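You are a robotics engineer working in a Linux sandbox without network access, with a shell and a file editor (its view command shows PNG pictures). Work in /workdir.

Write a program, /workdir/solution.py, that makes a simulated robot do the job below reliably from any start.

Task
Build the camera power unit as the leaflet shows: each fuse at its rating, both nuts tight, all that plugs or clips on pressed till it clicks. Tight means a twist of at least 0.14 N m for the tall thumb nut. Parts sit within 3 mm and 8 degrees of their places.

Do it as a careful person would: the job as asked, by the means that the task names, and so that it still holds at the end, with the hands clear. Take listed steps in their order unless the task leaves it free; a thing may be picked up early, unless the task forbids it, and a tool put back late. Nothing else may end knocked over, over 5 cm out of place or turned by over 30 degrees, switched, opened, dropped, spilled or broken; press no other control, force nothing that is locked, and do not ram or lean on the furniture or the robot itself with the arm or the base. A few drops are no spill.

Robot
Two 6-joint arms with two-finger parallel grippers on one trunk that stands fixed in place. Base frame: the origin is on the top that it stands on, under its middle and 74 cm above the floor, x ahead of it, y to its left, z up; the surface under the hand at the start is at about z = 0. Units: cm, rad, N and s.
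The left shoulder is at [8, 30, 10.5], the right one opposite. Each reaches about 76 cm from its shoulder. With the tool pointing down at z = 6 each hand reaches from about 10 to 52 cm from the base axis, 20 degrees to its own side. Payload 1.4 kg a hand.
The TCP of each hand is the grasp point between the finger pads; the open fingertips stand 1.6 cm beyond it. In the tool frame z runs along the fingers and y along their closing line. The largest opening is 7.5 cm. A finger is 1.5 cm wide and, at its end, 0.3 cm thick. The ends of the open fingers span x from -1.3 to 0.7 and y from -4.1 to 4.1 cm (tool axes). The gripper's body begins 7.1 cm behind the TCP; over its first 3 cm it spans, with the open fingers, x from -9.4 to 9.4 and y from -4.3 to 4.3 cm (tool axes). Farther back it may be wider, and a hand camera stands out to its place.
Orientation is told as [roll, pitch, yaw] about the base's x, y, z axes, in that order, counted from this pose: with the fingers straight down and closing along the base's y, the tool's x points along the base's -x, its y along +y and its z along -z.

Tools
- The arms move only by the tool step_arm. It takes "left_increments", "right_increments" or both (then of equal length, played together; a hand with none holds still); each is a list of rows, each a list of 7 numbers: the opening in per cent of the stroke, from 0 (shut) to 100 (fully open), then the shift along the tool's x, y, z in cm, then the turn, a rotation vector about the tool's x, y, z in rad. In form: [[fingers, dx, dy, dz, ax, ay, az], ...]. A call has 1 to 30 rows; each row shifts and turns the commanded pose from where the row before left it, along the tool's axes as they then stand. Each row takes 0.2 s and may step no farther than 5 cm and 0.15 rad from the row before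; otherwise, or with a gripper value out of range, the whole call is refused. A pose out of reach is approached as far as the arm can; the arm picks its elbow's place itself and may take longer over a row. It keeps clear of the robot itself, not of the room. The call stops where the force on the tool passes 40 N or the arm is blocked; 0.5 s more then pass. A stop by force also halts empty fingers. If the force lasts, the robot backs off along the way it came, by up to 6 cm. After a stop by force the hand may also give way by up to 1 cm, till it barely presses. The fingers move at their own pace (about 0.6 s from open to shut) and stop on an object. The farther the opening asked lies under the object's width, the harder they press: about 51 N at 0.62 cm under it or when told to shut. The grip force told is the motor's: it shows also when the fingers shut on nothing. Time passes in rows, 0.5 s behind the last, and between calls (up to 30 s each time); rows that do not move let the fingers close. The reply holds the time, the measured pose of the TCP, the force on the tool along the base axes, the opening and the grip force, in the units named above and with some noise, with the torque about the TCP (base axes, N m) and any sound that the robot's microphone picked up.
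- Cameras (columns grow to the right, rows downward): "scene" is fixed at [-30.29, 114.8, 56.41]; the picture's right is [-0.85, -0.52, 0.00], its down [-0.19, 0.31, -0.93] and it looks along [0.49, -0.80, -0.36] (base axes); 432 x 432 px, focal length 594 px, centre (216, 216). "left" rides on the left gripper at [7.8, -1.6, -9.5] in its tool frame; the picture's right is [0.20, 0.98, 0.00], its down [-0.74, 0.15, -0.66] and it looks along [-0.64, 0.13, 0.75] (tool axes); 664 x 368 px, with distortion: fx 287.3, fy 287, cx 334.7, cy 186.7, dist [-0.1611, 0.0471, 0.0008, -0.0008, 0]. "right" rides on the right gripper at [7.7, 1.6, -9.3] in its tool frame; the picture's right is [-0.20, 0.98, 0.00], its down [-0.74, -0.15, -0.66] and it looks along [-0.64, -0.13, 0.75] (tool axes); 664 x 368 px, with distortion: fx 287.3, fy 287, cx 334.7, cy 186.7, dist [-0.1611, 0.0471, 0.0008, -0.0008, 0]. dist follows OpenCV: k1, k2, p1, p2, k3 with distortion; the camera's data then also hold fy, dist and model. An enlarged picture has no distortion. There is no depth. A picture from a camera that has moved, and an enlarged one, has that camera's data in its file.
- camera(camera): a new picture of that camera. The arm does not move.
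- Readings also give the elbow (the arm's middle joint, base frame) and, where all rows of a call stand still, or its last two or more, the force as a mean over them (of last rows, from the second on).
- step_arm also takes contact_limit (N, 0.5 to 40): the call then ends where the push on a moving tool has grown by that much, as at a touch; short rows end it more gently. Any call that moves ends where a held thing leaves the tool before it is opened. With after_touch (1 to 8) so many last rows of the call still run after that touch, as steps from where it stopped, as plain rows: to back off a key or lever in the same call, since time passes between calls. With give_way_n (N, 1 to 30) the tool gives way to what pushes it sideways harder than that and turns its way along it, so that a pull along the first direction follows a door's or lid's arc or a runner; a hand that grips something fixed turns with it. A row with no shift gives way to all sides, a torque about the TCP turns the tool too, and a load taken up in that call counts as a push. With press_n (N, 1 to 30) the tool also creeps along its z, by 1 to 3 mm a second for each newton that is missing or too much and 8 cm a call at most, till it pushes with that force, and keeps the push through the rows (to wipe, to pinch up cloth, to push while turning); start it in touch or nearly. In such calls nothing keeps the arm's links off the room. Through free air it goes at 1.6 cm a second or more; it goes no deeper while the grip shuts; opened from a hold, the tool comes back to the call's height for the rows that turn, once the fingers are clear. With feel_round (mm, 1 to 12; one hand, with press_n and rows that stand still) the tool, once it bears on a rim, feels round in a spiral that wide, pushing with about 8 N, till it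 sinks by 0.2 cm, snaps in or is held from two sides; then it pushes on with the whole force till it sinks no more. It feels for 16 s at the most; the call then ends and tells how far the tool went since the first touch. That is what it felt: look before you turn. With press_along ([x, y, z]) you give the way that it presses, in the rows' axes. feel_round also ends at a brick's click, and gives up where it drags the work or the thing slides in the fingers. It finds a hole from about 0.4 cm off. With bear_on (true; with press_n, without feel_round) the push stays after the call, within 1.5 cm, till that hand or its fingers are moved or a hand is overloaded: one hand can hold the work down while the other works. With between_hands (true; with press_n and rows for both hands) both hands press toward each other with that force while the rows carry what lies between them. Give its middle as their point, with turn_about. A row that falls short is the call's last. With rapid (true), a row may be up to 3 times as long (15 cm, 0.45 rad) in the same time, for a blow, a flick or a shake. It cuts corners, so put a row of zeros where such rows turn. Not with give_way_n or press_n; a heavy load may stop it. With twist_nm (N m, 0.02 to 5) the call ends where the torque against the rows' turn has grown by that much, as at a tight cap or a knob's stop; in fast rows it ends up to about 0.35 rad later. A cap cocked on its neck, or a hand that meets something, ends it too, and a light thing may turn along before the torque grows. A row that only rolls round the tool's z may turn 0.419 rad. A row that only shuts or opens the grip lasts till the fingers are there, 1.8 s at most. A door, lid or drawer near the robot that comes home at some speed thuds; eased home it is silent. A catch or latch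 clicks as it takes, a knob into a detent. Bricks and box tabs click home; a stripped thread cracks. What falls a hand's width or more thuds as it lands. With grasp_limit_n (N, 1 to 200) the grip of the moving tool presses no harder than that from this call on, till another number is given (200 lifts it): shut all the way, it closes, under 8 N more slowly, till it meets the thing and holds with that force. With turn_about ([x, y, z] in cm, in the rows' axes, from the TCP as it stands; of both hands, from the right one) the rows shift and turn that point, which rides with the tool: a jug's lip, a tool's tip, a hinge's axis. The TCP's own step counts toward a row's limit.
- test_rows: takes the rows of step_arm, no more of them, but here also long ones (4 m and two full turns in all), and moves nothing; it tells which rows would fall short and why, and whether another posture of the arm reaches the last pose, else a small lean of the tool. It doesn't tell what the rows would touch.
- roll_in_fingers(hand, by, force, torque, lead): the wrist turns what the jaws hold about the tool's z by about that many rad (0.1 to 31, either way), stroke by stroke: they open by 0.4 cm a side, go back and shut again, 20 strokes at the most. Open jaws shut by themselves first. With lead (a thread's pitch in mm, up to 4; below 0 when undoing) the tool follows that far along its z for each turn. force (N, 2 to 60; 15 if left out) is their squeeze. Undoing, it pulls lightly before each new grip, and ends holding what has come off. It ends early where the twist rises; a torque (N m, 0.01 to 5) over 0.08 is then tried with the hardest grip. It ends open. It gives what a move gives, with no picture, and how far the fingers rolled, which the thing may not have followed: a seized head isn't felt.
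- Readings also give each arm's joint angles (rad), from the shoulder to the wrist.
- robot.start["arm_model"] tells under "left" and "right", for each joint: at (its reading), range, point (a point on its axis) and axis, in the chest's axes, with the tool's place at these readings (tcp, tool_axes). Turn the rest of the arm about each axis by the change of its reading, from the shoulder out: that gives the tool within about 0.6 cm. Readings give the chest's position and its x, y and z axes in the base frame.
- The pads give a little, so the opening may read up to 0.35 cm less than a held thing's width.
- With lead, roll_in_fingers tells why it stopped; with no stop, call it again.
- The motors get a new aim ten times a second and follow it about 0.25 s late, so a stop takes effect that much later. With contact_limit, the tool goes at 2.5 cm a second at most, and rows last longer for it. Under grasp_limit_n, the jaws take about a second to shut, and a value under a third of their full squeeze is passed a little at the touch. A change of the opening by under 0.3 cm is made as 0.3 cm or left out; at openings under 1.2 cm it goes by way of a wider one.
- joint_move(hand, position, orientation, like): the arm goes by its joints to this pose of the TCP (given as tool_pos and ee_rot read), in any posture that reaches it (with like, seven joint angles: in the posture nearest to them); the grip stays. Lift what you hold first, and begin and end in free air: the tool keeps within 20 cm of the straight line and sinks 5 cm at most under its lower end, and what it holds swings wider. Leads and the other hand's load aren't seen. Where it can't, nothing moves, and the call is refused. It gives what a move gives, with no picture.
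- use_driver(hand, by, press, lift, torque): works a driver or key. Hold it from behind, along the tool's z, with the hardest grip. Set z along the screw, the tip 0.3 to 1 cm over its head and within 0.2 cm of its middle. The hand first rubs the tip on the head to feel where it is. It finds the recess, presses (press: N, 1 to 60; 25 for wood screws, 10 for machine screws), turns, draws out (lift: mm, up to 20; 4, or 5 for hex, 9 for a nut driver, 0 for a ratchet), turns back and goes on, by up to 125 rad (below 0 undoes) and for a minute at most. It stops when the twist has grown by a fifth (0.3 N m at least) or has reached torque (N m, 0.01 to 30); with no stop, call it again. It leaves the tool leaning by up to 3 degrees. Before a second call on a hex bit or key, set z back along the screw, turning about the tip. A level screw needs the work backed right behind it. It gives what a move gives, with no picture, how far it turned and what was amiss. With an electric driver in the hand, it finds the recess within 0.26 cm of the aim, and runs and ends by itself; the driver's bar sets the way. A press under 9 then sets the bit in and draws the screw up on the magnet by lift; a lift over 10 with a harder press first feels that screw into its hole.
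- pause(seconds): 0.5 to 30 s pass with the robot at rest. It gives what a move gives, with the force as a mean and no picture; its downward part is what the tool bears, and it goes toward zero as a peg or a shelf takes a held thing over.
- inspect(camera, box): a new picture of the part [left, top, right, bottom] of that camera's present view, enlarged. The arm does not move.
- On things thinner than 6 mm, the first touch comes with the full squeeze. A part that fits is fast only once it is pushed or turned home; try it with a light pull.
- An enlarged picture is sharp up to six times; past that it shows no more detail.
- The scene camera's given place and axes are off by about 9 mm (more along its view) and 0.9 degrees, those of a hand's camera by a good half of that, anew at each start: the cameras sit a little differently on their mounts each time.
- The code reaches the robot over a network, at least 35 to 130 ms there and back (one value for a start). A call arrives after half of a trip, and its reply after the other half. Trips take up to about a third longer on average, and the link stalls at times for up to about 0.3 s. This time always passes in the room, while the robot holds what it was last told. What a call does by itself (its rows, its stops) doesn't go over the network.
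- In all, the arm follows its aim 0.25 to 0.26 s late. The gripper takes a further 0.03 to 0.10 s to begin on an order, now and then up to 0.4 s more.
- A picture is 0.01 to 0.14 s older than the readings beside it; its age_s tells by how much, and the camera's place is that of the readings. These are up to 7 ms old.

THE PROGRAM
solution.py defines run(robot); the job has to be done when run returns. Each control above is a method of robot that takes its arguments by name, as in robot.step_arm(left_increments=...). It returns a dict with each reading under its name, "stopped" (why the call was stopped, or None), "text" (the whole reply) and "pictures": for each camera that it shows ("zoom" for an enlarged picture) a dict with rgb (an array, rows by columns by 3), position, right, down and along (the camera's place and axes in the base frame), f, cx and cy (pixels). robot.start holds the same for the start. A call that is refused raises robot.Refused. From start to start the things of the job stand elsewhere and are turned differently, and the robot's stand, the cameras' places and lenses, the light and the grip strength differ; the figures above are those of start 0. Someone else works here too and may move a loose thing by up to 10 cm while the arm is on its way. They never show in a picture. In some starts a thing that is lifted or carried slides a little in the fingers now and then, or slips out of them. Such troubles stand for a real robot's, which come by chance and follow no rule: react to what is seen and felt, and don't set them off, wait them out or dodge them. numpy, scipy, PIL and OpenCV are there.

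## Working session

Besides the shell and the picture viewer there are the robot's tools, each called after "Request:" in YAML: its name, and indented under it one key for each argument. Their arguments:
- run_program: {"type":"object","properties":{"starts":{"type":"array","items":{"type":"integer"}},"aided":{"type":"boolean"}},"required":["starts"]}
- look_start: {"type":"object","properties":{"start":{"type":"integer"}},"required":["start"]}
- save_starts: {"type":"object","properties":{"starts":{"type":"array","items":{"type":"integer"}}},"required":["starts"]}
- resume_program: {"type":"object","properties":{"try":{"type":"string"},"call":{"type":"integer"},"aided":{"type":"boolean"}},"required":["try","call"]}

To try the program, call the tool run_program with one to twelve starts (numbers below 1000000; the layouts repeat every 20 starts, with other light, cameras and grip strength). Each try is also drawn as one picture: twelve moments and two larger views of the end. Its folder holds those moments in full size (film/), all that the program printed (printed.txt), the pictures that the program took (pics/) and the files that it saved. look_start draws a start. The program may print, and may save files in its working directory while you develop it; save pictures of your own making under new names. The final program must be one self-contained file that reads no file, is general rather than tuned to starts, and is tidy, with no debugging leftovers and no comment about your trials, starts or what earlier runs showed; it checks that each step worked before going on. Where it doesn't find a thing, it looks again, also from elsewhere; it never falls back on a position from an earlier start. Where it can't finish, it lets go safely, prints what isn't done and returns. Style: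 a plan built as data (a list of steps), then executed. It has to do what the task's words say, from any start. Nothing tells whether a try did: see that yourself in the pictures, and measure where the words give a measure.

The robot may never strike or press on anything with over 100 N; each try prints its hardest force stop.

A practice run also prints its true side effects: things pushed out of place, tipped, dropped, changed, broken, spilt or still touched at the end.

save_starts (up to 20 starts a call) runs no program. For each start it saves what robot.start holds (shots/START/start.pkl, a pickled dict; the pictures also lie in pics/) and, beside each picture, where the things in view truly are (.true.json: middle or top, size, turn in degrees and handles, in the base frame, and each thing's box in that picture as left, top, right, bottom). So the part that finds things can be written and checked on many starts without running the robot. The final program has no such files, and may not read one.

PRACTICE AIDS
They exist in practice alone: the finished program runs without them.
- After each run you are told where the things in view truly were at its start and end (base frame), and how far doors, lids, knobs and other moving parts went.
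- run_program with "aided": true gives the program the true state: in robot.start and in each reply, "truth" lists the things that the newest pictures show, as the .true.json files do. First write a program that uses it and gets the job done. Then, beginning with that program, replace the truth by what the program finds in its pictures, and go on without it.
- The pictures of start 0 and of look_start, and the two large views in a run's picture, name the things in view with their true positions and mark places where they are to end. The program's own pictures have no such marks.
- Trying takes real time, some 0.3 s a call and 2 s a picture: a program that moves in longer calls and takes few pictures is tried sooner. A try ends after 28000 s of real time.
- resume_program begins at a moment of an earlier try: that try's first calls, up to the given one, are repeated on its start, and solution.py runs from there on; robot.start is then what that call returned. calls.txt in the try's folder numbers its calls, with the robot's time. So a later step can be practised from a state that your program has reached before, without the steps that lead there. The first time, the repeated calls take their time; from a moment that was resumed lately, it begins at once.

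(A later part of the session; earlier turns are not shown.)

```bash
cd /workdir; cat src/f_move.py src/k_job.py
```

```text
STIFFNESS = np.array([80, 80, 80, 10, 10, 10]) * 100.0  # of the joints, in N cm per rad
RUN_UP = np.array([0.016, 0.022, 0.028, 0.024, 0.024, 0.024])  # rad that take up the friction and play of the joints
MOST_LAG = 11.5  # cm that the tool may trail its aim before the arm counts as blocked
UPPER_LINK, FORE_LINK, WRIST_LINK = (Body([prism(WHITE, rect(w, w), -3.5, length + 3.5)])
                                     for w, length in ((8, UPPER_ARM), (8, FOREARM), (8, WRIST)))


class Arm:
    """One arm with its hand and camera. Poses are true ones, in the frame of the bench."""

    def __init__(self, robot, scene, side):
        self.robot, self.scene, self.side, self.other = robot, scene, side, None
        start = robot.start
        model = start["arm_model"][side]
        self.foot = shift(np.array(start["chest position"]) + np.array(model["point"][0]) * (1, 1, 0))
        ranges = np.array(model["range"])[[0, 1, 3, 4, 5, 6]] - np.array([0, 0, 0, 0, math.pi / 2, 0])[:, None]
        ranges[0], ranges[2, 0] = (-2.3, 2.3), FOREARM_BEND + 0.2
        self.low, self.high = ranges.T
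        self.opening, self.load, self.drift, self.gain, self.barred = 100.0, None, EYE, 1.0, []
        self.take(start)
        self.aim, self.lead = forward(self.q)[0], np.zeros(6)
        self.lens = {key: start["pictures"][side][key] for key in ("f", "fy", "cx", "cy", "dist")}
        mount = inv(self.foot @ self.aim) @ camera_pose(start["pictures"][side])
        self.linkage = Linkage(shift(-31, -3, 0) @ self.foot, mount)
        slopes = np.stack(np.meshgrid(np.arange(-60, 60), np.arange(-30, 30), [40]), -1).reshape(-1, 3) / 40
        past_hand = np.isinf(hand(STROKE, False).cast(mount[:3, 3], unit(slopes) @ mount[:3, :3].T)[0])
        past_hand &= (np.abs(slopes[:, 0]) < 1.28) & (np.abs(slopes[:, 1]) < 0.68)
        self.window = cv2.erode(np.uint8(past_hand).reshape(60, 120), np.ones((7, 7))) > 0
        pixels = start["pictures"][side]["rgb"].reshape(-1, 3) + 1.0
        self.white = np.median(unit(pixels[pixels.min(1) > np.percentile(pixels.min(1), 80)]), 0)

    # ---- state

    def take(self, reply):
        read = pose(tool_turn(*reply[self.side + "_ee_rot"]), reply[self.side + "_tool_pos"])
        self.q, self.gap = backward(inv(self.foot) @ read), reply[self.side + "_finger_gap"]
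        self.reply = reply

    def ask(self, control, **arguments):
        reply = getattr(self.robot, control)(**arguments)
        self.scene.listen(reply["text"], self)
        note("    said", self.side, said(reply)[:500], control)
        return reply

    @property
    def tool(self):
        return self.drift @ self.linkage.tools(self.q)

    @property
    def camera(self):
        return self.drift @ self.linkage.shape(self.q)[0]

    @property
    def point(self):
        """The point that matters, in the tool's frame: the foot of the load, or else the fingertips."""
        return self.load.at[:3, 3] if self.load else FINGERTIP

    @property
    def twist(self):
        """The torque against a clockwise turn about the vertical."""
        return self.reply[self.side + "_ft_torque"][2]

    def hand_solid(self, with_camera=True):
        return hand(round(max(self.gap, 0), 1), with_camera), self.tool

    def solids(self):
        joints = self.linkage.shape(self.q)[1]
        links = [(link, pose(turn_onto(Z, unit(b - a)), a))
                 for link, a, b in zip((UPPER_LINK, FORE_LINK, WRIST_LINK), joints[1:], joints[2:])]
        return [self.hand_solid(), *links, *self.carried()]

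    def carried(self):
        return [(self.load.part.body, self.tool @ self.load.at)] if self.load else []

    # ---- where it can be

    def reaches(self, q, margin=0.06):
        return ((q > self.low + margin) & (q < self.high - margin)).all(-1)

    def posture(self, tool, margin=0.03):
        """Joint angles for a tool pose; where a joint's range ends, the tool leans about its point instead."""
        q = self.linkage.joints(tool)
        for _ in range(0 if self.reaches(q, margin) else 4):
            near = self.linkage.tools(np.clip(q, self.low + margin, self.high - margin))
            q = self.linkage.joints(shift(apply(tool, self.point) - apply(near, self.point)) @ near)
        return np.clip(q, self.low + margin, self.high - margin)

    def link_points(self, joints):
        share = np.linspace(0.2, 1, 5)[:, None]
        return np.concatenate([joints[:, None, 2] * (1 - share) + joints[:, None, 3] * share, joints[:, None, 4]], 1)

    def clear_of_itself(self, cameras, joints):
        """Whether the hand keeps away from the upper arm, the column under the shoulder, and where the robot has barred it."""
        hull = carried(cameras @ inv(self.linkage.mount), HAND_HULL) - joints[:, None, 1]
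        way, column = unit(joints[:, None, 2] - joints[:, None, 1]), hull + joints[:, None, 1] - joints[:, None, 0]
        from_arm = np.linalg.norm(hull - np.clip((hull * way).sum(2, keepdims=True), 0, UPPER_ARM) * way, axis=2)
        from_column = np.linalg.norm(column - np.minimum(column[..., 2:], 0) * Z, axis=2)
        clear = ((from_arm > 6.3) & (from_column > 9.3)).all(1)
        for camera, places in self.barred:
            clear &= np.linalg.norm(cameras[:, :3, 3] - camera[:3, 3], axis=1) + np.linalg.norm(joints[:, 4] - places[4], axis=1) > 8
        return clear

    def free(self, q, room=2.0, ease=7, headroom=1.0, gap=None):
        """For many joint angles: whether the arm and its load are clear of everything, by margins up to the level ease."""
        ok, relief = self.reaches(q, 0.02), self.scene.relief()
        cameras, joints = self.linkage.shape(q[ok])
        points, levels = hand_points(self.gap if gap is None else gap), np.maximum(HAND_LEVELS + 2, 6)
        if self.load:
            points = np.vstack([points, apply(self.load.at, self.load.part.kind.points)])
            levels = np.r_[levels, np.full(len(points) - len(levels), 6)]
        points, links = carried(cameras @ inv(self.linkage.mount), points), self.link_points(joints)
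        points[..., 2] -= np.broadcast_to(headroom, len(q))[ok, None]
        ease = np.broadcast_to(ease, len(q))[ok]
        clear = relief.clear(points, np.minimum(levels, ease[:, None]))
        points[..., 2] += np.broadcast_to(headroom, len(q))[ok, None]
        clear &= (self.clear_of_itself(cameras, joints) | (ease < 3)) & relief.clear(links, -1) & (points[..., 2].min(1) > self.scene.unknown * (ease > 6))
        ok[ok] = self.apart(clear, points, links, room, np.minimum(ease / 6, 1))
        return ok

    def apart(self, clear, points, links, room, share):
        """Of the postures that are clear, those that also keep away from the other arm."""
        for body, at in self.other.solids():
            for some, margin in ((points[:, ::3], room), (links, room + 4)):
                if clear.any():
                    gap = body.clearance(apply(inv(at), some[clear].reshape(-1, 3)), margin)
                    clear[clear] = gap.reshape(clear.sum(), -1).min(1) >= margin - room * (1 - share[clear])
        return clear

    def stride(self, a, b):
        """Roughly how far the hand goes from one posture to another."""
        return np.linalg.norm((b - a) * (36, 34, 34, 26, 20, 13), axis=-1)

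    def route(self, goal, room):
        """Postures that lead to the goal on straight, free lines; the margins shrink toward both ends."""
        def free(q):
            near = np.minimum(self.stride(q, start), self.stride(q, goal)) / squeeze
            return self.free(q, room, np.digitize(near, (0.5, 1.2, 2, 3, 4.5, 7, 10)), np.clip(near / 4 - 0.5, 0, 2 / squeeze))

        def open_way(a, b):
            q = np.linspace(a, b, int(self.stride(a, b) / 1.2) + 3)
            return free(q[np.minimum(self.stride(q, start), self.stride(q, goal)) > 0.5 * squeeze - 0.5]).all()

        start, squeeze = np.clip(self.q, self.low + 0.03, self.high - 0.03), 1.1
        if open_way(start, goal):
            return [goal]
        for width, scatter, squeeze in ((0.2, 0, 1.1), (0.3, 0.06, 1.1), (0.4, 0.15, 1.1), (0.5, 0.3, 1.1), (0.6, 0.5, 1.1),
                                        (0.2, 0.03, 2), (0.4, 0.15, 2), (0.6, 0.5, 2), (0.3, 0.1, 4), (0.6, 0.5, 4)):
            lift = RANDOM.uniform(0, 1.5 * width, (40, 1, 1)) * (0, -1, 0, 0, 0, 0)
            share = RANDOM.uniform(0, 0.5, (40, 2, 1)) ** 2 * np.array([[2], [-2]]) + [[0], [1]]
            vias = start + (goal - start) * share + lift + RANDOM.normal(0, scatter, (40, 1, 6))
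            vias = np.clip(vias, self.low + 0.05, self.high - 0.05)
            vias = vias[free(vias.reshape(-1, 6)).reshape(-1, 2).all(1)]
            for a, b in sorted(vias, key=lambda v: self.stride(start, v[0]) + self.stride(*v) + self.stride(v[1], goal)):
                if open_way(start, a) and open_way(b, goal) and open_way(a, b):
                    return [a, b, goal]
        raise Trouble(f"no free way for the {self.side} arm")

    # ---- moving

    def follow(self, aims, pace=4.9, **options):
        """Lead the motors' aim along straight lines through these poses, pace cm a row. True if nothing stopped it."""
        chain = [self.aim]
        for aim in aims:
            step = step_between(chain[-1], aim)
            chain += list(between(chain[-1], aim, int(max(norm(step[:3]) / pace, norm(step[3:]) / min(0.08 + pace / 50, 0.148))) + 1))
        rows = [[self.opening, *map(float, step_between(a, b))] for a, b in zip(chain, chain[1:])]
        for first in range(0, len(rows), 30):
            try:
                self.take(self.ask("step_arm", **{self.side + "_increments": rows[first:first + 30]}, **options))
            except self.robot.Refused as refusal:
                self.aim = chain[first]
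                raise Trouble(f"a move was refused: {refusal}") from refusal
            if "would meet the robot" in self.reply["text"]:
                self.barred.append(self.linkage.shape(self.q))
            if self.reply["stopped"] or "out of reach" in self.reply["text"]:
                self.aim = forward(self.q)[0]
                return False
        self.aim = chain[-1]
        return True

    def travel(self, goal, room=2.0):
        """Go through free air to these joint angles."""
        postures, here = [], backward(self.aim)
        for via in self.route(goal, room):
            fine = forward(np.linspace(here, via, 12))[0]
            most = np.abs(small_steps(np.linalg.inv(fine[:-1]) @ fine[1:])).max(0) * 11
            count = int(max(norm(most[:3]) / 4.2, norm(most[3:]) / 0.135, np.abs(via - here).max() / 0.15)) + 1
            shares = np.r_[np.arange(1, count), count - np.array([0.4, 0.1, 0])] / count
            postures += list(here + (via - here) * shares[:, None])
            here = via
        self.drift = EYE
        if not self.follow(forward(np.array(postures))[0]):
            raise Trouble(f"the {self.side} arm was stopped on its way: {self.reply['stopped']}")
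        self.aim = nudged(self.aim, 0.2 * step_between(self.aim, forward(self.q)[0]))
        self.lead = backward(self.aim) - self.q
        self.lead -= np.clip(0.7 * self.lead, -0.005, 0.005)

    def travel_to(self, tool, room=2.0):
        goal = self.posture(tool)
        miss = step_between(tool, self.linkage.tools(goal))
        if norm(miss[:3]) > 1.5 or norm(miss[3:]) > 0.2:
            raise Trouble(f"the {self.side} arm does not reach there")
        self.travel(goal, room)

    def give(self, q):
        """For a newton with which the tool's point presses down: how far each joint gives, and how far the tool trails its aim."""
        read, points, axes = forward(q)
        levers = read[..., None, :3, 3] - points
        give = np.cross(axes, levers + (read[..., :3, :3] @ self.point)[..., None, :]) @ -Z / STIFFNESS
        return give, np.linalg.norm((give[..., None] * np.cross(axes, levers)).sum(-2), axis=-1)

    def strength(self, tools):
        """The most force with which the tool's point can press down."""
        q = self.linkage.joints(tools)
        give, lag = self.give(q)
        room = np.clip(np.where(give > 0, self.high - q, q - self.low), 0.02, 0.36)
        return np.minimum((room / (np.abs(give) + 1e-9)).min(-1), MOST_LAG / lag)

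    def aim_for(self, tool, force=0.0):
        """The motors' aim that holds the tool at a pose while its point presses down with a force."""
        q = self.posture(inv(self.drift) @ tool)
        return forward(np.clip(q + self.lead + force * self.give(q)[0], self.low + 0.004, self.high - 0.004))[0]

    def slide(self, *targets, pace=1.5):
        """Move the tool straight through free air, and learn by how much it trails its aim."""
        moved = self.follow([self.aim_for(target) for target in targets], pace)
        self.lead += np.clip(0.6 * (backward(self.aim) - self.q - self.lead), -0.012, 0.012)
        return moved

    def glide(self, target, way=Z, start=1.2, stop=0.0):
        """Come to a target from one side in small steps, so that the joints' friction stays the same and is made up for."""
        for left in np.linspace(start, stop, round((start - stop) / 0.3) + 1):
            moved = self.slide(shift(left * way) @ target, pace=1.5 if left == start else 0.4)
            if not moved or left < start and norm(apply(shift(left * way) @ target, self.point) - apply(self.tool, self.point)) > 0.8:
                raise Trouble(f"the {self.side} hand met something")

    def approach(self, target):
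        """Come down onto a target by a run-up in which every joint turns, each time alike, so that the next one can make up for the error."""
        aim = self.aim_for(target)
        back = backward(self.aim_for(shift(1.3 * Z) @ target)) - backward(aim)
        back = np.copysign(np.maximum(np.abs(back), RUN_UP), back + 0.003 * np.array([1, 1, 1, 1, -1, 1]))
        start = forward(np.clip(backward(aim) + back, self.low + 0.004, self.high - 0.004))[0]
        if not self.follow([start, start, *between(start, aim, 3)]):
            raise Trouble(f"the {self.side} hand met something")
        self.lead = np.clip(backward(self.aim) - self.q, self.lead - 0.04, self.lead + 0.04)

    def rise(self, by):
        self.slide(shift(by * way_out(self.tool)) @ self.tool)

    def open_to(self, gap, **options):
        self.opening = float(np.clip(gap / STROKE * 100, 0, 100))
        return self.follow([self.aim], **options)

    # ---- looking

    def vantages(self, targets, near, far, count=3000):
        """Free postures that look down on some of the targets; their cameras and which targets each one sees."""
        rise, bearing = np.arcsin(RANDOM.uniform(0.55, 1, count)), RANDOM.uniform(0, 2 * math.pi, count)
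        toward = -np.c_[np.cos(rise) * np.cos(bearing), np.cos(rise) * np.sin(bearing), np.sin(rise)]
        ray = unit(np.c_[RANDOM.uniform(-0.45, 0.45, count), RANDOM.uniform(-0.45, -0.15, count), np.ones(count)])

        def frames(z, hint):
            x = unit(np.cross(hint, z))
            return np.stack([x, np.cross(z, x), z], -1)

        turns = frames(toward, RANDOM.normal(size=(count, 3))) @ frames(ray, Y).transpose(0, 2, 1)
        aimed = targets[RANDOM.integers(len(targets), size=count)]
        cameras = poses(turns, aimed - toward * RANDOM.uniform(near, far, (count, 1)))
        q = self.linkage.joints(cameras @ inv(self.linkage.mount))
        keep = self.reaches(q, 0.1)
        keep[keep] = self.free(q[keep], 3.0)
        return q[keep], cameras[keep], self.sees(cameras[keep], targets)

    def sees(self, cameras, targets):
        local = carried(np.linalg.inv(cameras), targets)
        cells = np.clip(local[..., :2] / np.maximum(local[..., 2:], 1e-3) * 40 + (60, 30), 0, (119, 59)).astype(int)
        seen = self.window[cells[..., 1], cells[..., 0]] & (local[..., 2] < 34)
        camera, target = np.nonzero(seen)
        seen[seen] = self.scene.relief().in_sight(cameras[camera, :3, 3], targets[target] + 0.3 * Z)
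        return seen

    def look(self, target=None, radius=None):
        """The whole picture, or an enlarged one of a ball round the target."""
        if target is None:
            picture = self.ask("camera", camera=self.side)["pictures"][self.side]
        else:
            lens = self.lens
            matrix = np.array([[lens["f"], 0, lens["cx"]], [0, lens["fy"], lens["cy"]], [0, 0, 1]])
            local = apply(inv(self.camera), target)
            ball = local + radius * np.vstack([np.eye(3), -np.eye(3)])
            pixels = cv2.projectPoints(ball, np.zeros(3), np.zeros(3), matrix, np.array(lens["dist"], float))[0][:, 0]
            half = np.array([332, 184]) * np.clip(np.ptp(pixels, axis=0).max() / 368, 1 / 6, 1)
            middle = np.clip(pixels.mean(0), half, (664, 368) - half)
            box = [int(x) for x in np.r_[middle - half, middle + half]]
            picture = self.ask("inspect", camera=self.side, box=box)["pictures"]["zoom"]
        self.q = backward(inv(self.foot) @ camera_pose(picture) @ inv(self.linkage.given_mount))
        view = View(picture, self.camera, self.gain * self.white.mean() / self.white)
        view.arm, view.q, view.own = self, self.q, [self.hand_solid(False), *self.other.solids()]
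        self.expose(view)
        return view

    def expose(self, view):
        """Bring a view to the brightness of the models, and learn the camera's colour cast from what is grey."""
        pixels = RANDOM.uniform(0, view.size - 1, (500, 2))
        pixels = pixels[view.holds(pixels)]
        _, normal, colour, which = cast([*self.scene.ground, (SCENERY, EYE), *self.scene.solids(), *view.own, *self.carried()],
                                        view.eye, view.rays(pixels))
        seen, known = view.colours(pixels) + 1, (which >= 0) & (which < 2) & (normal[:, 2] > 0.9)
        grey = known & (np.ptp(colour, axis=1) < 6) & (colour[:, 0] > 150) & (seen.max(1) < 250)
        if grey.sum() > 40 and view.f < 1.05 * self.lens["f"]:
            tint = np.clip(np.median(seen[grey] / seen[grey].mean(1, keepdims=True), 0) ** 0.5, 0.96, 1.04)
            self.white, view.rgb = self.white * tint, view.rgb / np.float32(tint)
        if known.sum() > 20:
            gain = np.float32(np.percentile(colour[known].sum(1) / seen[known].sum(1), 40))
            self.gain, view.rgb = self.gain * math.sqrt(gain), view.rgb * gain

    def anchor(self, view):
        """Find the bench in a view, and so where its camera truly stands. True if it was found."""
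        spread, around = self.linkage.camera_spread(view.q) * 4, [(TABLE, EYE), *self.scene.solids(), *self.carried()]

        def bench():
            return max((fit([view], self.scene.bench, EYE, spread * share, around, 500) for share in (1, 0.3)), key=lambda f: f.support)

        found = bench()
        if found.support < 0.42 and not self.scene.unknown and self.scene.follow_chassis(view, around):
            found = bench()
        note("anchor", self.side, round(found.support, 2), found.count, step_between(view.at, inv(found.at) @ view.at))
        if found.support < 0.27 or found.count < 80:
            return False
        view.moved(inv(found.at))
        self.linkage.learn(view.q, view.at, found.spread)
        self.drift = view.at @ inv(self.linkage.shape(view.q)[0])
        self.scene.watch(view, view.own + self.carried())
        return True

    def anchor_under_load(self, expected):
        """The joints give more than they read while the tool presses: see where it is, starting from an expected pose."""
        self.drift = expected @ inv(self.linkage.tools(self.q))
        view, spread = self.look(), spread_of(EYE, (0.3, 0.3, 0.45), 0.025, apply(expected, self.point))
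        around = [(TABLE, EYE), *self.scene.solids(), *self.carried()]
        found = max((fit([view], self.scene.bench, EYE, spread * share, around) for share in (1, 0.1)), key=lambda f: f.support)
        if found.support > 0.25:
            self.drift = inv(found.at) @ self.drift

    def find_fingers(self):
        """See where the camera sits with respect to the fingers. True if they were found."""
        view = self.look(apply(self.tool, -0.5 * Z), 3.2)
        body, mount = Body(finger_pieces(self.gap, FINGER[:3])), self.linkage.mount
        view.at, view.own = mount, []
        spread = spread_of(EYE, 0.15, 0.015) + adjoint(mount) @ self.linkage.spread[18:, 18:] @ adjoint(mount).T
        found = max((fit([view], body, EYE, spread) for _ in range(4)), key=lambda f: f.support)
        note("fingers", self.side, round(found.support, 2), step_between(EYE, found.at))
        if found.support > 0.3:
            self.linkage.seen_mount = inv(found.at) @ mount
        return found.support > 0.3
# ======================================================================== the job

Step = collections.namedtuple("Step", "part place")


def make_plan(parts, ratings):
    """The steps of the leaflet in their order: which part goes to which place in the chassis."""
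    steps = [("supply module", (4.6, 5.7, FLOOR_TOP)),
             *(("thumb nut", (x, y, FLOOR_TOP + 0.2)) for x, y in STUDS),
             ("relay", (-5.5, -3.8, 2.9)),
             ("buzzer", (-1.4, -3.8, 2.9)),
             ("tamper contact", (5.0, -4.0, 2.4)),
             *((f"{amps} A fuse", (FUSE_X, y, 3.3)) for amps, y in zip(ratings, ROW_Y)),
             ("fuse guard", (FUSE_X, 5.1, PCB_TOP)),
             *(("terminal block", (TERMINAL_X, y, 3.0)) for y in ROW_Y),
             ("battery", (0.0, -9.4, FLOOR_TOP)),
             ("battery clip", (0.0, -9.4, 6.68))]
    stock = {name: iter([part for part in parts if part.name == name]) for name, _ in steps}
    return [Step(next(stock[name]), place) for name, place in steps]


def run(robot):
    worker = Worker(robot)
    try:
        worker.get_bearings()
        worker.take_stock()
        worker.carry_out(make_plan(worker.scene.parts, worker.read_ratings()))
    except Trouble as trouble:
        print(f"Stopped: {trouble}. Not done:", ", ".join(part.name for part in worker.scene.parts if not part.seated))
    worker.withdraw()
```

```bash
cd /workdir; cat src/g_scene.py src/i_look.py
```

```text
# ======================================================================== what is known of the scene

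YAWS = np.array([rot(Z * yaw) for yaw in np.arange(36) * math.pi / 18])
LIKELY, SURE, CLEAR = 0.7, 0.95, 1.15


class Part:
    """One of the things of the job; at is None while it is lost or in a hand, and sure once it was seen from close by."""

    def __init__(self, name, kind):
        self.name, self.kind, self.body = name, kind, kind.body
        self.at, self.last_seen, self.sure, self.doubted, self.seated, self.clicked = None, None, False, False, False, False
        self.tries, self.misses, self.presses, self.alarms, self.shunned = 0, 0, 0, 0, 0.0

    @property
    def middle(self):
        return apply(self.at, self.body.middle)


class Scene:
    """Where the things are; upset is set when a large one turns out to have moved."""

    def __init__(self, parts):
        self.parts, self.scenery, self.mistaken = parts, [(SCENERY, EYE)], []
        self.unknown, self.clicks, self.upset, self.unfastened = 7.0, 0, False, None
        self.place_chassis(EYE)

    def place_chassis(self, at):
        self.chassis = at
        self.bench = Body([Piece(apply(at, p.corners), p.colour, p.solid, p.rounding) for p in CHASSIS.pieces] + BOARD.pieces)
        self.ground, self.bare = [(self.bench, EYE), (TABLE, EYE)], Relief([(self.bench, EYE)])
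        self.fixed, self.reliefs = Relief(self.scenery, self.bare), {}

    def follow_chassis(self, view, around):
        """See whether the chassis has slid on the job board, and with it all that is in it. True if it has."""
        def seen(body, at, other):
            return max((fit([view], body, at, spread_of(at, (wide, wide, 0.1), (0.004, 0.004, wide / 16)), [other, *around], 500)
                        for wide in (0.25, 0.8)), key=lambda f: f.support)

        chassis = seen(CHASSIS, self.chassis, (BOARD, EYE))
        board = seen(BOARD, EYE, (CHASSIS, chassis.at))
        step = step_between(self.chassis, inv(board.at) @ chassis.at) * (1, 1, 0, 0, 0, 1)
        if not all(f.support > 0.33 and f.count > 150 and np.diag(f.spread)[:2].max() < 0.04 ** 2 for f in (chassis, board)) \
                or norm(step * (1, 1, 1, 0, 0, 10)) < 0.3:
            return False
        note("chassis slid", step, round(chassis.support, 2), round(board.support, 2))
        for part in self.parts:
            if part.at is not None and (np.abs(apply(inv(self.chassis), part.middle)) < CHASSIS.high)[:2].all():
                part.at = nudged(self.chassis, step) @ inv(self.chassis) @ part.at
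        self.place_chassis(nudged(self.chassis, step))
        self.upset = True
        return True

    def listen(self, text, arm):
        """Count the clicks that the robot hears; a pop tells that the part at the arm's fingers has come off again."""
        self.clicks += bool(re.search("heard.*(snap|click)", text))
        if re.search("heard.*pop", text):
            self.clicks -= 1
            fingertips = apply(arm.tool, FINGERTIP[None])
            near = sorted((part for part in self.parts if part.at is not None and part.kind.fastening == "click" and not arm.load),
                          key=lambda part: part.body.clearance(apply(inv(part.at), fingertips), 30)[0])
            for part in near[:1]:
                part.seated, part.sure, part.presses = False, False, 0

    def seat(self, part, at):
        """Take note of a part that is in its place."""
        part.at, part.sure, part.seated, part.clicked = at, True, True, part.kind.fastening == "click"
        self.unfastened = None if part.kind.fastening else part
        print(f"{part.name}: in place")

    def solids(self, without=None):
        return [(part.body, part.at) for part in self.parts if part.at is not None and part is not without]

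    def relief(self, without=None, below=None):
        """The heights of all that is in the way, or of the parts on what is given as below."""
        solids, below = self.solids(without), below or self.fixed
        key = below, b"".join(at.tobytes() for _, at in solids)
        if key not in self.reliefs:
            self.reliefs = dict(list(self.reliefs.items())[-2:] + [(key, Relief(solids, below))])
        return self.reliefs[key]

    @staticmethod
    def hovering(part, at, relief):
        """How far a part at this pose is over what could bear it."""
        points = apply(at, part.kind.points)
        points -= 0.2 * unit((points - apply(at, part.body.middle)) * (1, 1, 0) + 1e-9)
        return float((points[:, 2] - relief.height(points)).min())

    def recognise(self, part, views, place, reach, seeds=()):
        """The poses that a part near this place may have, each with its merit, the best first."""
        kind, body, relief = part.kind, part.body, self.relief(part, self.bare)
        clues = [Clues(view, body, place, reach, self.ground + self.solids(part)) for view in views]
        held = [at for at in kind.holders if norm((apply(at, body.middle) - place)[:2]) < reach + 0.5]
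        tilts = TILTS[kind.lean(TILTS) < 0.15 + 2 / body.radius]
        turns = np.vstack([(YAWS[:, None] @ kind.rests).reshape(-1, 3, 3), tilts[::1 + 4 * (len(kind.alike) > 2)]])
        found = []
        for merit, at in guesses(clues, body, turns, place, reach, relief, [*held, *seeds], kind.alike):
            if not any(self.same(kind, at, other, 0.4, 0.25) for other in held):
                merit -= 0.08 * (kind.lean(at) > 0.17) + 0.15 * np.clip(abs(self.hovering(part, at, relief)) - 0.3, 0, 2)
                merit -= 0.15 * (apply(at, body.corners)[:, 2].min() > WALL_TOP)
            merit -= 0.6 * (self.other_colour(part, at, views) or self.walled_off(apply(at, body.middle)))
            found.append((merit, at))
        return sorted(found, key=lambda f: -f[0])

    def weigh(self, part, at, views):
        """The mean merit of a pose, bettered in each view on its own, and the pose as the last view has it."""
        merits, around = [], self.ground + self.solids(part)
        for view in views:
            clues = Clues(view, part.body, apply(at, part.body.middle), 0.5, around)
            clues.soften(0.06 + 0.02 * part.body.radius)
            merit, rough = improve([clues], part.body, at, 0.12, 0.04)
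            found = fit([view], part.body, rough, spread_of(rough, 0.1, 0.04, part.body.middle), around)
            merits.append(0.5 * merit + 1.6 * found.support)
        return np.mean(merits) - 0.6 * (self.other_colour(part, at, views) or self.walled_off(apply(at, part.body.middle))), found.at

    def contest(self, part, at, view):
        """How clearly the paint in a view speaks for a pose (1) or for its twin (-1)."""
        if part.kind is GUARD:
            return self.gapes(part, at, view) - self.gapes(part, at @ GUARD.twin, view)
        outline = view.project(apply(at, part.body.corners))
        grid = np.stack(np.meshgrid(*np.linspace(outline.min(0), outline.max(0), 110).T), -1)
        pixels, others = grid.reshape(-1, 2), self.ground + self.solids(part) + view.own
        (_, _, mine, which), (_, _, twins, which_else) = (cast([(part.body, p), *others], view.eye, view.rays(pixels))
                                                          for p in (at, at @ part.kind.twin))
        shown, seen = (which == 0) & (which_else == 0) & view.holds(pixels), view.colours(pixels)
        differ = shown & (np.abs(mine - twins).sum(1) > (150 if part.kind is BUZZER else 40))
        differ = cv2.erode(np.uint8(differ).reshape(110, 110), np.ones((3, 3))).ravel() > 0
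        if part.kind is BUZZER and shown.any():
            brightness = np.log(seen.sum(1) + 30)  # its pin is a mirror: of any colour, but brighter than the body
            votes = np.clip((brightness - np.median(brightness[shown])) / 0.35 - 1, -1, 1) * np.sign((mine - twins).sum(1))
            votes *= np.clip(abs(unit(view.eye - at[:3, 3]) @ at[:3, 2]) / 0.3 - 1, 0, 1)
        else:
            votes = paint_likeness(seen, mine) - paint_likeness(seen, twins)
        return votes[differ].sum() / (differ.sum() + 40)

    def gapes(self, part, at, view):
        """Whether a view shows the guard's underside as a dark slot between bright rims (above 0) or as a plain face (below)."""
        points = apply(at, np.stack(np.meshgrid(np.linspace(-0.9, 0.9, 19), np.linspace(-5.7, 5.7, 20), [0.0]), -1)[:, :, 0])
        pixels, sight = view.project(points), points[:, 9] - view.eye
        shown = cast(self.ground + self.solids(part) + view.own, view.eye, unit(sight))[0] > np.linalg.norm(sight, axis=1)
        shown &= view.holds(pixels).all(1) & (unit(sight) @ at[:3, 2] > 0.25)
        if shown.sum() < 5:
            return 0.0
        yellow = np.maximum(view.colours(pixels)[shown] @ (1, 0, -1), 0) + 10
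        depth = np.minimum(yellow[:, :7].max(1), yellow[:, -7:].max(1)) / yellow[:, 6:-6].min(1)
        return float(np.clip((np.median(depth) - 1.1) / 0.08, -0.5, 3))

    def watch(self, view, others):
        """Doubt the loose parts in whose places a view shows bare ground."""
        loose = [part for part in self.parts if part.at is not None and (part is self.unfastened or not part.seated)]
        for part in (part for part in loose if not part.doubted and part.alarms < 3):
            pixels = view.project(apply(part.at, 0.7 * part.kind.points[::len(part.kind.points) // 40 + 1] + 0.3 * part.body.middle))
            if view.holds(pixels).mean() < 0.6 or norm(part.middle - view.eye) > 20 + 8 * part.body.radius:
                continue
            seen, rays = view.colours(pixels), view.rays(pixels)
            _, normal, paint, which = cast([(part.body, part.at), *self.ground, *self.scenery, *self.solids(part), *others], view.eye, rays)
            _, up, bare, ground = cast(self.ground, view.eye, rays)
            shown = (which == 0) & (ground >= 0) & view.holds(pixels)
            telling = shown & (np.abs(paint - bare).sum(1) > 100)
            gone = paint_likeness(seen, bare, 0.3) * (likeness(seen, shaded(bare, up)) > likeness(seen, shaded(paint, normal)) + 0.15)
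            if shown.mean() > 0.45 and gone[telling].sum() / (telling.sum() + 2) > 0.25 + 0.5 / part.body.radius:
                note("vacated", part.name, part.middle)
                part.sure, part.seated, part.doubted, part.alarms = False, False, True, part.alarms + 1
                self.upset |= part.body.radius > 2

    def settled(self, part, at, eye, respin=True):
        """A pose as seen from an eye, put right where the part evidently stands in a holder or lies flat."""
        kind, middle = part.kind, apply(at, part.body.middle)
        if len(kind.alike) > 2 and respin:
            level = np.cross(at[:3, 2], Z) if abs(at[2, 2]) < 0.98 else X
            at = at @ spin(Z * math.atan2(level @ at[:3, 1], level @ at[:3, 0]))
        up = at[:3, :3] @ kind.ups[np.argmax(kind.ups @ at[2, :3])]
        if up[2] > 0.997:
            at = shift(middle) @ pose(turn_onto(up, Z)) @ shift(-middle) @ at
        sight, relief = (eye - middle) / max(eye[2] - middle[2], 1), self.relief(part, self.bare)
        tried = [shift(up * sight) @ at for up in sorted(np.arange(-0.8, 0.81, 0.1) / norm(sight), key=abs)]
        for other in tried:
            over = [other[2, 3] - holder[2, 3] for holder in kind.holders if self.same(kind, other, holder, 0.4, 0.3)]
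            over = over[0] if over else self.hovering(part, other, relief)
            if abs(over) < 0.11:
                return shift(-over * sight) @ other
        return at

    @staticmethod
    def other_colour(part, at, views):
        """Whether a fuse at this pose has the colour of another rating."""
        if part.kind not in FUSES.values():
            return False
        points = apply(at, spiral(40) * (0.1, 0.8, 0.45) + 0.62 * Z)
        seen = np.vstack([view.colours(view.project(points)) for view in views])
        return part.kind is not max(FUSES.values(), key=lambda kind: paint_likeness(seen, kind.paint).mean() * (np.ptp(kind.paint) + 30))

    @staticmethod
    def same(kind, a, b, along, about):
        """Whether two poses of a part differ by no more than that, as far as its shape tells."""
        turns = np.einsum("kij,ij->k", (a @ kind.alike)[:, :3, :3], b[:3, :3])
        slack = about + (math.pi / 24 if len(kind.alike) > 2 else 0)
        return turns.max() > 1 + 2 * math.cos(slack) and norm(apply(a, kind.body.middle) - apply(b, kind.body.middle)) < along

    def oddities(self, view):
        """At half a view's size: its pixels and colours, where it should show the ground, and how odd that looks."""
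        pixels = np.stack(np.meshgrid(*(np.arange(0, n - 1, 2) + 0.5 for n in view.size)), -1)
        shape, seen, rays = pixels.shape[:2], view.colours(pixels, 0.6), view.rays(pixels.reshape(-1, 2))
        reach, normal, colour, which = cast(self.ground + self.scenery + view.own, view.eye, rays)
        ground = ((which >= 0) & (which < 2) & view.holds(pixels.reshape(-1, 2))).reshape(shape)
        look = np.float32(np.c_[colour / 60, normal, np.log(np.minimum(reach, 99)) * 5]).reshape(*shape, -1)
        plain = grown(cv2.morphologyEx(look, cv2.MORPH_GRADIENT, np.ones((3, 3))).max(2), 1) < 0.4
        change = np.linalg.norm(cv2.morphologyEx(seen, cv2.MORPH_GRADIENT, np.ones((3, 3))), axis=2) / (30 + np.linalg.norm(seen, axis=2))
        odd = np.maximum(1 - as_expected(seen, colour.reshape(seen.shape), normal.reshape(seen.shape)), np.clip(change / 0.15 - 0.6, 0, 0.7) * plain)
        return np.float16(pixels.reshape(-1, 2)), np.float16(seen), grown(~ground, 2) == 0, np.float16(odd)

    def walled_off(self, places):
        """Whether places are in something tall, or in the gap between the job board and the leaflet."""
        return (self.fixed.height(places) > 8) | (places[..., 0] > BOARD.high[0]) & (np.abs(places[..., 1]) < LEAFLET_WIDTH / 2)

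    @staticmethod
    def remoteness(places):
        """From 0 on the job board to 1 well away from it."""
        return np.clip(np.maximum(BOARD.low - places, places - BOARD.high)[..., :2].max(-1) / 10, 0, 1)

    def candidates(self, part, views, count):
        """Places where the views agree on something of a part's paint that is not known yet."""
        cell, body = 0.3, part.body
        grid = np.stack(np.meshgrid(np.arange(-31, 23, cell), np.arange(-48, 48, cell), [0.0]), -1)[:, :, 0]
        ground = cv2.erode(self.bare.height(grid), np.ones((7, 7)))
        within = (self.fixed.height(grid, 5) < self.bare.height(grid, 5) + 0.5) & ((((grid[..., :2] - (-4, 0)) / (27, 48)) ** 4).sum(2) < 1)
        within &= ~self.walled_off(grid)
        levels = [z for z in (0.4, 0.9, 1.6, 2.6, 4.6) if 0.65 * np.min(body.high - body.low) < z < np.ptp(body.corners[:, 2]) + 0.8]
        grid = np.array([grid + (ground + z)[..., None] * Z for z in levels]).reshape(-1, *grid.shape[1:])
        total, weight = np.zeros(grid.shape[:2]), np.full(grid.shape[:2], 0.7)
        for view in views:
            pixels, seen, shown, odd = view.oddities = view.oddities or self.oddities(view)
            shown = shown & (grown(cast(self.solids(), view.eye, view.rays(pixels))[3].reshape(shown.shape) >= 0, 1) == 0)
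            pixels = np.float32(view.project(grid) / 2 - 0.25)
            shown = cv2.remap(np.uint8(shown), pixels, None, cv2.INTER_NEAREST) * (np.linalg.norm(grid - view.eye, axis=2) < 45)
            total += shown * cv2.remap(np.float32(paint_likeness(np.float32(seen), part.kind.paint) * odd) ** 0.5, pixels, None, cv2.INTER_LINEAR)
            weight += shown
        scores = ((total / weight) ** 3).reshape(len(levels), *ground.shape) * within * (1 - 0.6 * self.remoteness(grid[:len(ground)]))
        score = cv2.GaussianBlur(np.float32(scores.max(0)), (0, 0), 0.45 * body.radius / cell)
        grid = grid[:len(score)]
        for place in (place for kind, place in self.mistaken if kind is part.kind):
            score[np.linalg.norm((grid - place)[..., :2], axis=2) < 0.3 + body.radius] *= 0.25
        peaks = (score == grown(score, int(0.7 * body.radius / cell))) & (score > max(0.1 * score.max(), 0.002))
        return grid[peaks][np.argsort(-score[peaks])[:count]]

    def vacant_holders(self, part):
        return [at for at in part.kind.holders
                if all(body.clearance(apply(inv(other) @ at, part.kind.points)).min() > 0 for body, other in self.solids(part))]

    def best_views(self, views, place, radius, count=3):
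        """Those of the views that show a place best."""
        ball, rated = place + 0.7 * radius * spiral(16) * (1, 1, 0.3), []
        for view in views:
            reach = cast(self.scenery + view.own + self.ground[:1], view.eye, unit(ball - view.eye))[0]
            shown = view.holds(view.project(ball)) & (reach > norm(place - view.eye) - radius - 0.5)
            if shown.mean() > 0.55:
                rated.append((shown.mean() ** 2 * view.f / norm(place - view.eye), view))
        return [view for _, view in sorted(rated, key=lambda r: -r[0])[:count]]

    def suspects(self, part, views, count):
        """The poses that some views suggest for a lost part, each with its merit, the best first."""
        places, found = list(self.candidates(part, views, count)), []
        places[1:1] = [place for place in (apply(at, part.body.middle) for at in self.vacant_holders(part) if at[0, 0] > 0)
                       if sum(kind is part.kind and norm(place - other) < 0.6 for kind, other in self.mistaken) < 2]
        for place in places:
            best = self.best_views(views, place, part.body.radius, 2)
            if best and max([merit for merit, _ in found], default=0) < CLEAR:
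                merit, at = self.recognise(part, best, place, 0.4 + 0.55 * part.body.radius)[0]
                middle = apply(at, part.body.middle)
                merit -= 0.3 * (norm((middle - place)[:2]) > 0.5 + 0.65 * part.body.radius) + 0.15 * self.remoteness(middle)
                merit -= 0.15 * sum(kind is part.kind and norm((middle - other)[:2]) < part.body.radius for kind, other in self.mistaken)
                found.append((merit, at))
                note("  suspect", part.name, place, len(best), round(found[-1][0], 2))
        return sorted(found, key=lambda f: -f[0])


def note(*things):
    print(*things)


def keep(view, part, at, tag):
    KEPT.append((view, part, at, tag))


KEPT = []


def said(reply):
    return " | ".join(line for line in reply["text"].split("\n") if not line.startswith(("left_", "right_", "time_s", "chest")) and "joints allow" not in line and "stops so far" not in line)
# ======================================================================== getting to know the scene


def all_parts():
    """The things of the job, those first that are the hardest to mistake."""
    kinds = [("fuse guard", GUARD), ("battery", BATTERY), ("relay", RELAY), *[("terminal block", TERMINAL)] * 4,
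             *[("thumb nut", NUT)] * 2, ("supply module", MODULE), ("tamper contact", TAMPER), ("buzzer", BUZZER),
             *[(f"{amps} A fuse", FUSES[amps]) for amps in (3, 10, 5)], ("battery clip", CLIP), ("2 A fuse", FUSES[2])]
    return [Part(name, kind) for name, kind in kinds]


class Lookout:
    """The two arms as the eyes of the job."""

    def __init__(self, robot):
        self.robot, self.scene = robot, Scene(all_parts())
        self.arms = left, right = Arm(robot, self.scene, "left"), Arm(robot, self.scene, "right")
        left.other, right.other = right, left

    def get_bearings(self):
        for arm in self.arms:
            self.find_chassis(arm)
        for arm in self.arms:
            self.make_room(arm)
            self.tour(arm, np.array([(-4, 3, PCB_TOP), (3, -3, PCB_TOP)]), 3, 3)
            if not any(arm.find_fingers() for _ in range(3)):
                raise Trouble(f"the {arm.side} fingers were not seen")
        base = nudged(self.arms[0].linkage.foot, self.arms[0].linkage.errors[:6]) @ inv(self.arms[0].foot)
        self.scene.scenery.append((TRUNK, base))
        self.scene.place_chassis(EYE)

    def find_chassis(self, arm):
        """From postures that are safe wherever it stands."""
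        inward = -np.sign(arm.foot[1, 3])
        turns = np.array([rot((x, y, z)) for x in (-0.1, 0, 0.1) for y in (-0.1, 0, 0.1) for z in (-0.15, 0, 0.15)])
        for x, y, yaw in ((23, 16, 0.7), (20, 15, 0.4), (26, 17, 1.0), (19, 18, 0.8)):
            goal = backward(inv(arm.foot) @ pose(tool_turn(0, -0.1, inward * yaw), (x, -inward * y, 17)))
            if not arm.follow(forward(np.linspace(backward(arm.aim), goal, 12)[1:])[0]):
                continue
            view = arm.look()
            guess = guesses([Clues(view, CHASSIS, CHASSIS.middle, 11, [])], CHASSIS, turns, CHASSIS.middle, 11, Relief([]))[0][1]
            off = view.on_level(view.project(apply(guess, CHASSIS.middle)), CHASSIS.middle[2]) - CHASSIS.middle
            arm.expose(view.moved(shift(-off)))
            sight = turn_onto(Z, unit(view.eye))
            starts = [EYE, EYE, EYE, *[shift(-off) @ guess] * 2]
            found = max((fit([view], self.scene.bench, at, spread_of(at, (0.45, 0.45, 1.3), 0.05, CHASSIS.middle, sight), [(TABLE, EYE)], 500)
                         for at in starts), key=lambda f: f.support)
            note("chassis", arm.side, off, round(found.support, 2), step_between(EYE, found.at))
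            if found.support > 0.27:
                arm.linkage.foot = shift(-off) @ arm.linkage.foot
                arm.linkage.learn(view.q, view.moved(inv(found.at)).at, found.spread)
                return
        raise Trouble("the chassis was not found")

    @staticmethod
    def make_room(arm):
        """Park the other arm, high up and swung outward."""
        other = arm.other
        parked = np.array([0.45 * np.sign(other.foot[1, 3]), -0.25, 1.25, 1.35, 0, 0])
        if other.stride(other.q, parked) > 3:
            other.travel(parked)

    @staticmethod
    def tour(arm, targets, times, most, near=20, far=29):
        """Views from a few postures, in which each target shows so many times."""
        q, cameras, shown = arm.vantages(targets, near, far)
        wanted, fresh, views = np.full(len(targets), float(times)), np.ones(len(q)), []
        for _ in range(most):
            gain = shown @ wanted ** 2 / len(targets) * fresh
            if len(q) == 0 or gain.max() < 0.01:
                break
            best = np.argmax(gain / (150 + arm.stride(q, arm.q)))
            fresh *= np.clip(np.linalg.norm(cameras[:, :3, 3] - cameras[best, :3, 3], axis=1) / 12, 0, 1)
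            try:
                arm.travel(q[best])
            except Trouble:
                continue
            view = arm.look()
            if arm.anchor(view) or len(arm.linkage.sightings) > 3:
                wanted = np.maximum(wanted - shown[best], 0)
                views.append(view)
        return views

    def survey(self, around=None):
        """Views of the room round a place, or of all the room that parts may lie in."""
        targets = np.array([(x, y, 0.0) for x in range(-24, 19, 3) for y in range(-45, 46, 3)])
        targets[:, 2] = self.scene.bare.height(targets)
        targets = targets[self.scene.fixed.height(targets, 5) < 4]
        if around is None:
            shares = [(arm, targets[targets[:, 1] * arm.foot[1, 3] >= 0], 8) for arm in self.arms[::-1]]
        else:
            shares = [(self.by_nearness(around)[0], targets[np.argsort(np.linalg.norm(targets - around, axis=1))[:45]], 4)]
        views = []
        for arm, targets, most in shares:
            self.make_room(arm)
            views += self.tour(arm, targets, 2, most)
        return views

    def take_stock(self):
        """Find all parts, so that the arms can keep clear of them."""
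        views = self.survey()
        note("survey", len(views), views)
        for part in self.scene.parts:
            merit, at = (self.scene.suspects(part, views, 4) or [(0, None)])[0]
            part.at, part.doubted = at if merit > 0.7 * LIKELY else None, merit < CLEAR
            note("stock", part.name, round(merit, 2), None if at is None else apply(at, part.body.middle))
        for view in views:
            self.scene.watch(view, view.own)
        self.clear_up_doubts()
        self.scene.unknown = 0.0

    def clear_up_doubts(self):
        """Find out where the parts are that may not be where they were thought to be."""
        for part in self.scene.parts:
            if part.doubted:
                with contextlib.suppress(Trouble):
                    self.locate(part, 2)
                part.doubted = False
        self.scene.upset = False

    def by_nearness(self, place):
        return sorted(self.arms, key=lambda arm: norm(arm.linkage.foot[:3, 3] - place))

    def close_ups(self, place, radius, faces=lambda: [Z]):
        """Enlarged views of a place, each from another side, and if possible onto one of the faces."""
        for arm in self.by_nearness(place):
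            top = place + Z * max(self.scene.relief().height(place) - place[2], 0)
            self.make_room(arm)
            q, cameras, shown = arm.vantages(top[None], 12 + radius, 19 + radius, 5000)
            q, sides = q[shown[:, 0]], unit(cameras[shown[:, 0], :3, 3] - place)
            novelty = 1 - 0.5 * np.abs(sides[:, 2] - 0.8)
            for _ in range(min(len(q), 6)):
                facing = np.clip((sides @ np.transpose(faces())).max(1), 0.15, 0.6)
                best = np.argmax(novelty * facing / (100 + arm.stride(q, arm.q)))
                novelty *= np.clip(np.linalg.norm(sides - sides[best], axis=1), 0, 1)
                try:
                    arm.travel(q[best])
                except Trouble:
                    continue
                arm.anchor(arm.look())
                yield arm.look(place, radius)

    def examine(self, part, guess):
        """Look from close by whether a part lies about there, and how. True if it does."""
        scene, kind, body = self.scene, part.kind, part.body
        part.at, part.doubted, place, reach = guess, True, apply(guess, body.middle), 0.4 + 0.25 * body.radius
        views, ranking, votes, marked = [], [(0, guess)], [], kind.telltale is not None

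        def telltales():
            return [(ranking[0][1] @ turn)[:3, :3] @ kind.telltale for turn in (EYE, kind.twin)] if marked else [Z]

        def side(a, b):
            """1 if two poses are the same, -1 if they are twins."""
            return int(scene.same(kind, a, b, 1, 0.5)) - int(marked and scene.same(kind, a @ kind.twin, b, 1, 0.5))

        for view in itertools.islice(self.close_ups(place, body.radius + reach, telltales), 4):
            views.append(view)
            found = scene.recognise(part, [view], place, reach, [guess])
            rivals = [at for _, at in distinct(found[:3] + ranking[:3], kind.alike, 4)]
            ranking = distinct([scene.weigh(part, at, views) for at in rivals + [rivals[0] @ kind.twin] * marked], kind.alike, 4)
            merit, best = ranking[0]
            lead = merit - max([m for m, at in ranking if not side(best, at)], default=0)
            if marked:
                votes.append((best, scene.contest(part, best, view)))
            vote = sum(side(best, at) * v for at, v in votes) + 0.5 * sum(merit - m for m, at in ranking if side(best, at) < 0)
            note("examine", part.name, [round(m, 2) for m, _ in found[:3]], [round(m, 2) for m, _ in ranking], round(lead, 2), round(vote, 2))
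            keep(view, part, best, "examine")
            if merit < 0.6 * SURE and len(views) > 1 or merit > SURE and lead * len(views) > 0.12 and abs(vote) >= 0.3 * marked:
                break
        part.sure = ranking[0][0] > 0.9 * SURE
        part.at = scene.settled(part, best @ kind.twin if vote < 0 else best, views[-1].eye) if part.sure else None
        part.last_seen, part.doubted = place, False
        scene.mistaken += [] if part.sure else [(kind, place)]
        return part.sure

    def read_ratings(self):
        """The rating that is printed beside each fuse holder."""
        evidence = np.zeros((len(ROW_Y), len(FUSES)))
        orders = np.array(list(itertools.permutations(range(len(FUSES)))))
        for view in self.close_ups(np.array([LABEL_X, np.mean(ROW_Y), PCB_TOP]), 6.5):
            matches = np.array([label_matches(view, y, FUSES) for y in ROW_Y])
            evidence += matches * (matches.max(1, keepdims=True) > 0.8)
            totals = evidence[np.arange(len(ROW_Y)), orders].sum(1)
            note("ratings", matches.ravel(), np.diff(np.sort(totals))[-1])
            if np.diff(np.sort(totals))[-1] > 0.08:
                return [list(FUSES)[i] for i in orders[totals.argmax()]]
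        raise Trouble("the ratings on the circuit board could not be read")

    def locate(self, part, searches=6):
        """Make sure where and how a part lies; if it is lost, look for it near by and all over, in turn."""
        if part.sure or part.at is not None and self.examine(part, part.at):
            return
        unknown, self.scene.unknown = self.scene.unknown, max(self.scene.unknown, min(1 + part.body.radius, 7))
        try:
            for search in range(searches):
                views = self.survey(None if search % 2 else part.last_seen)
                if any(merit > 0.6 * LIKELY and self.examine(part, at) for merit, at in self.scene.suspects(part, views, 5)[:3]):
                    return
        finally:
            self.scene.unknown = unknown
            self.scene.mistaken = [(kind, place) for kind, place in self.scene.mistaken if kind is not part.kind]
        raise Trouble(f"the {part.name} was not found")
```

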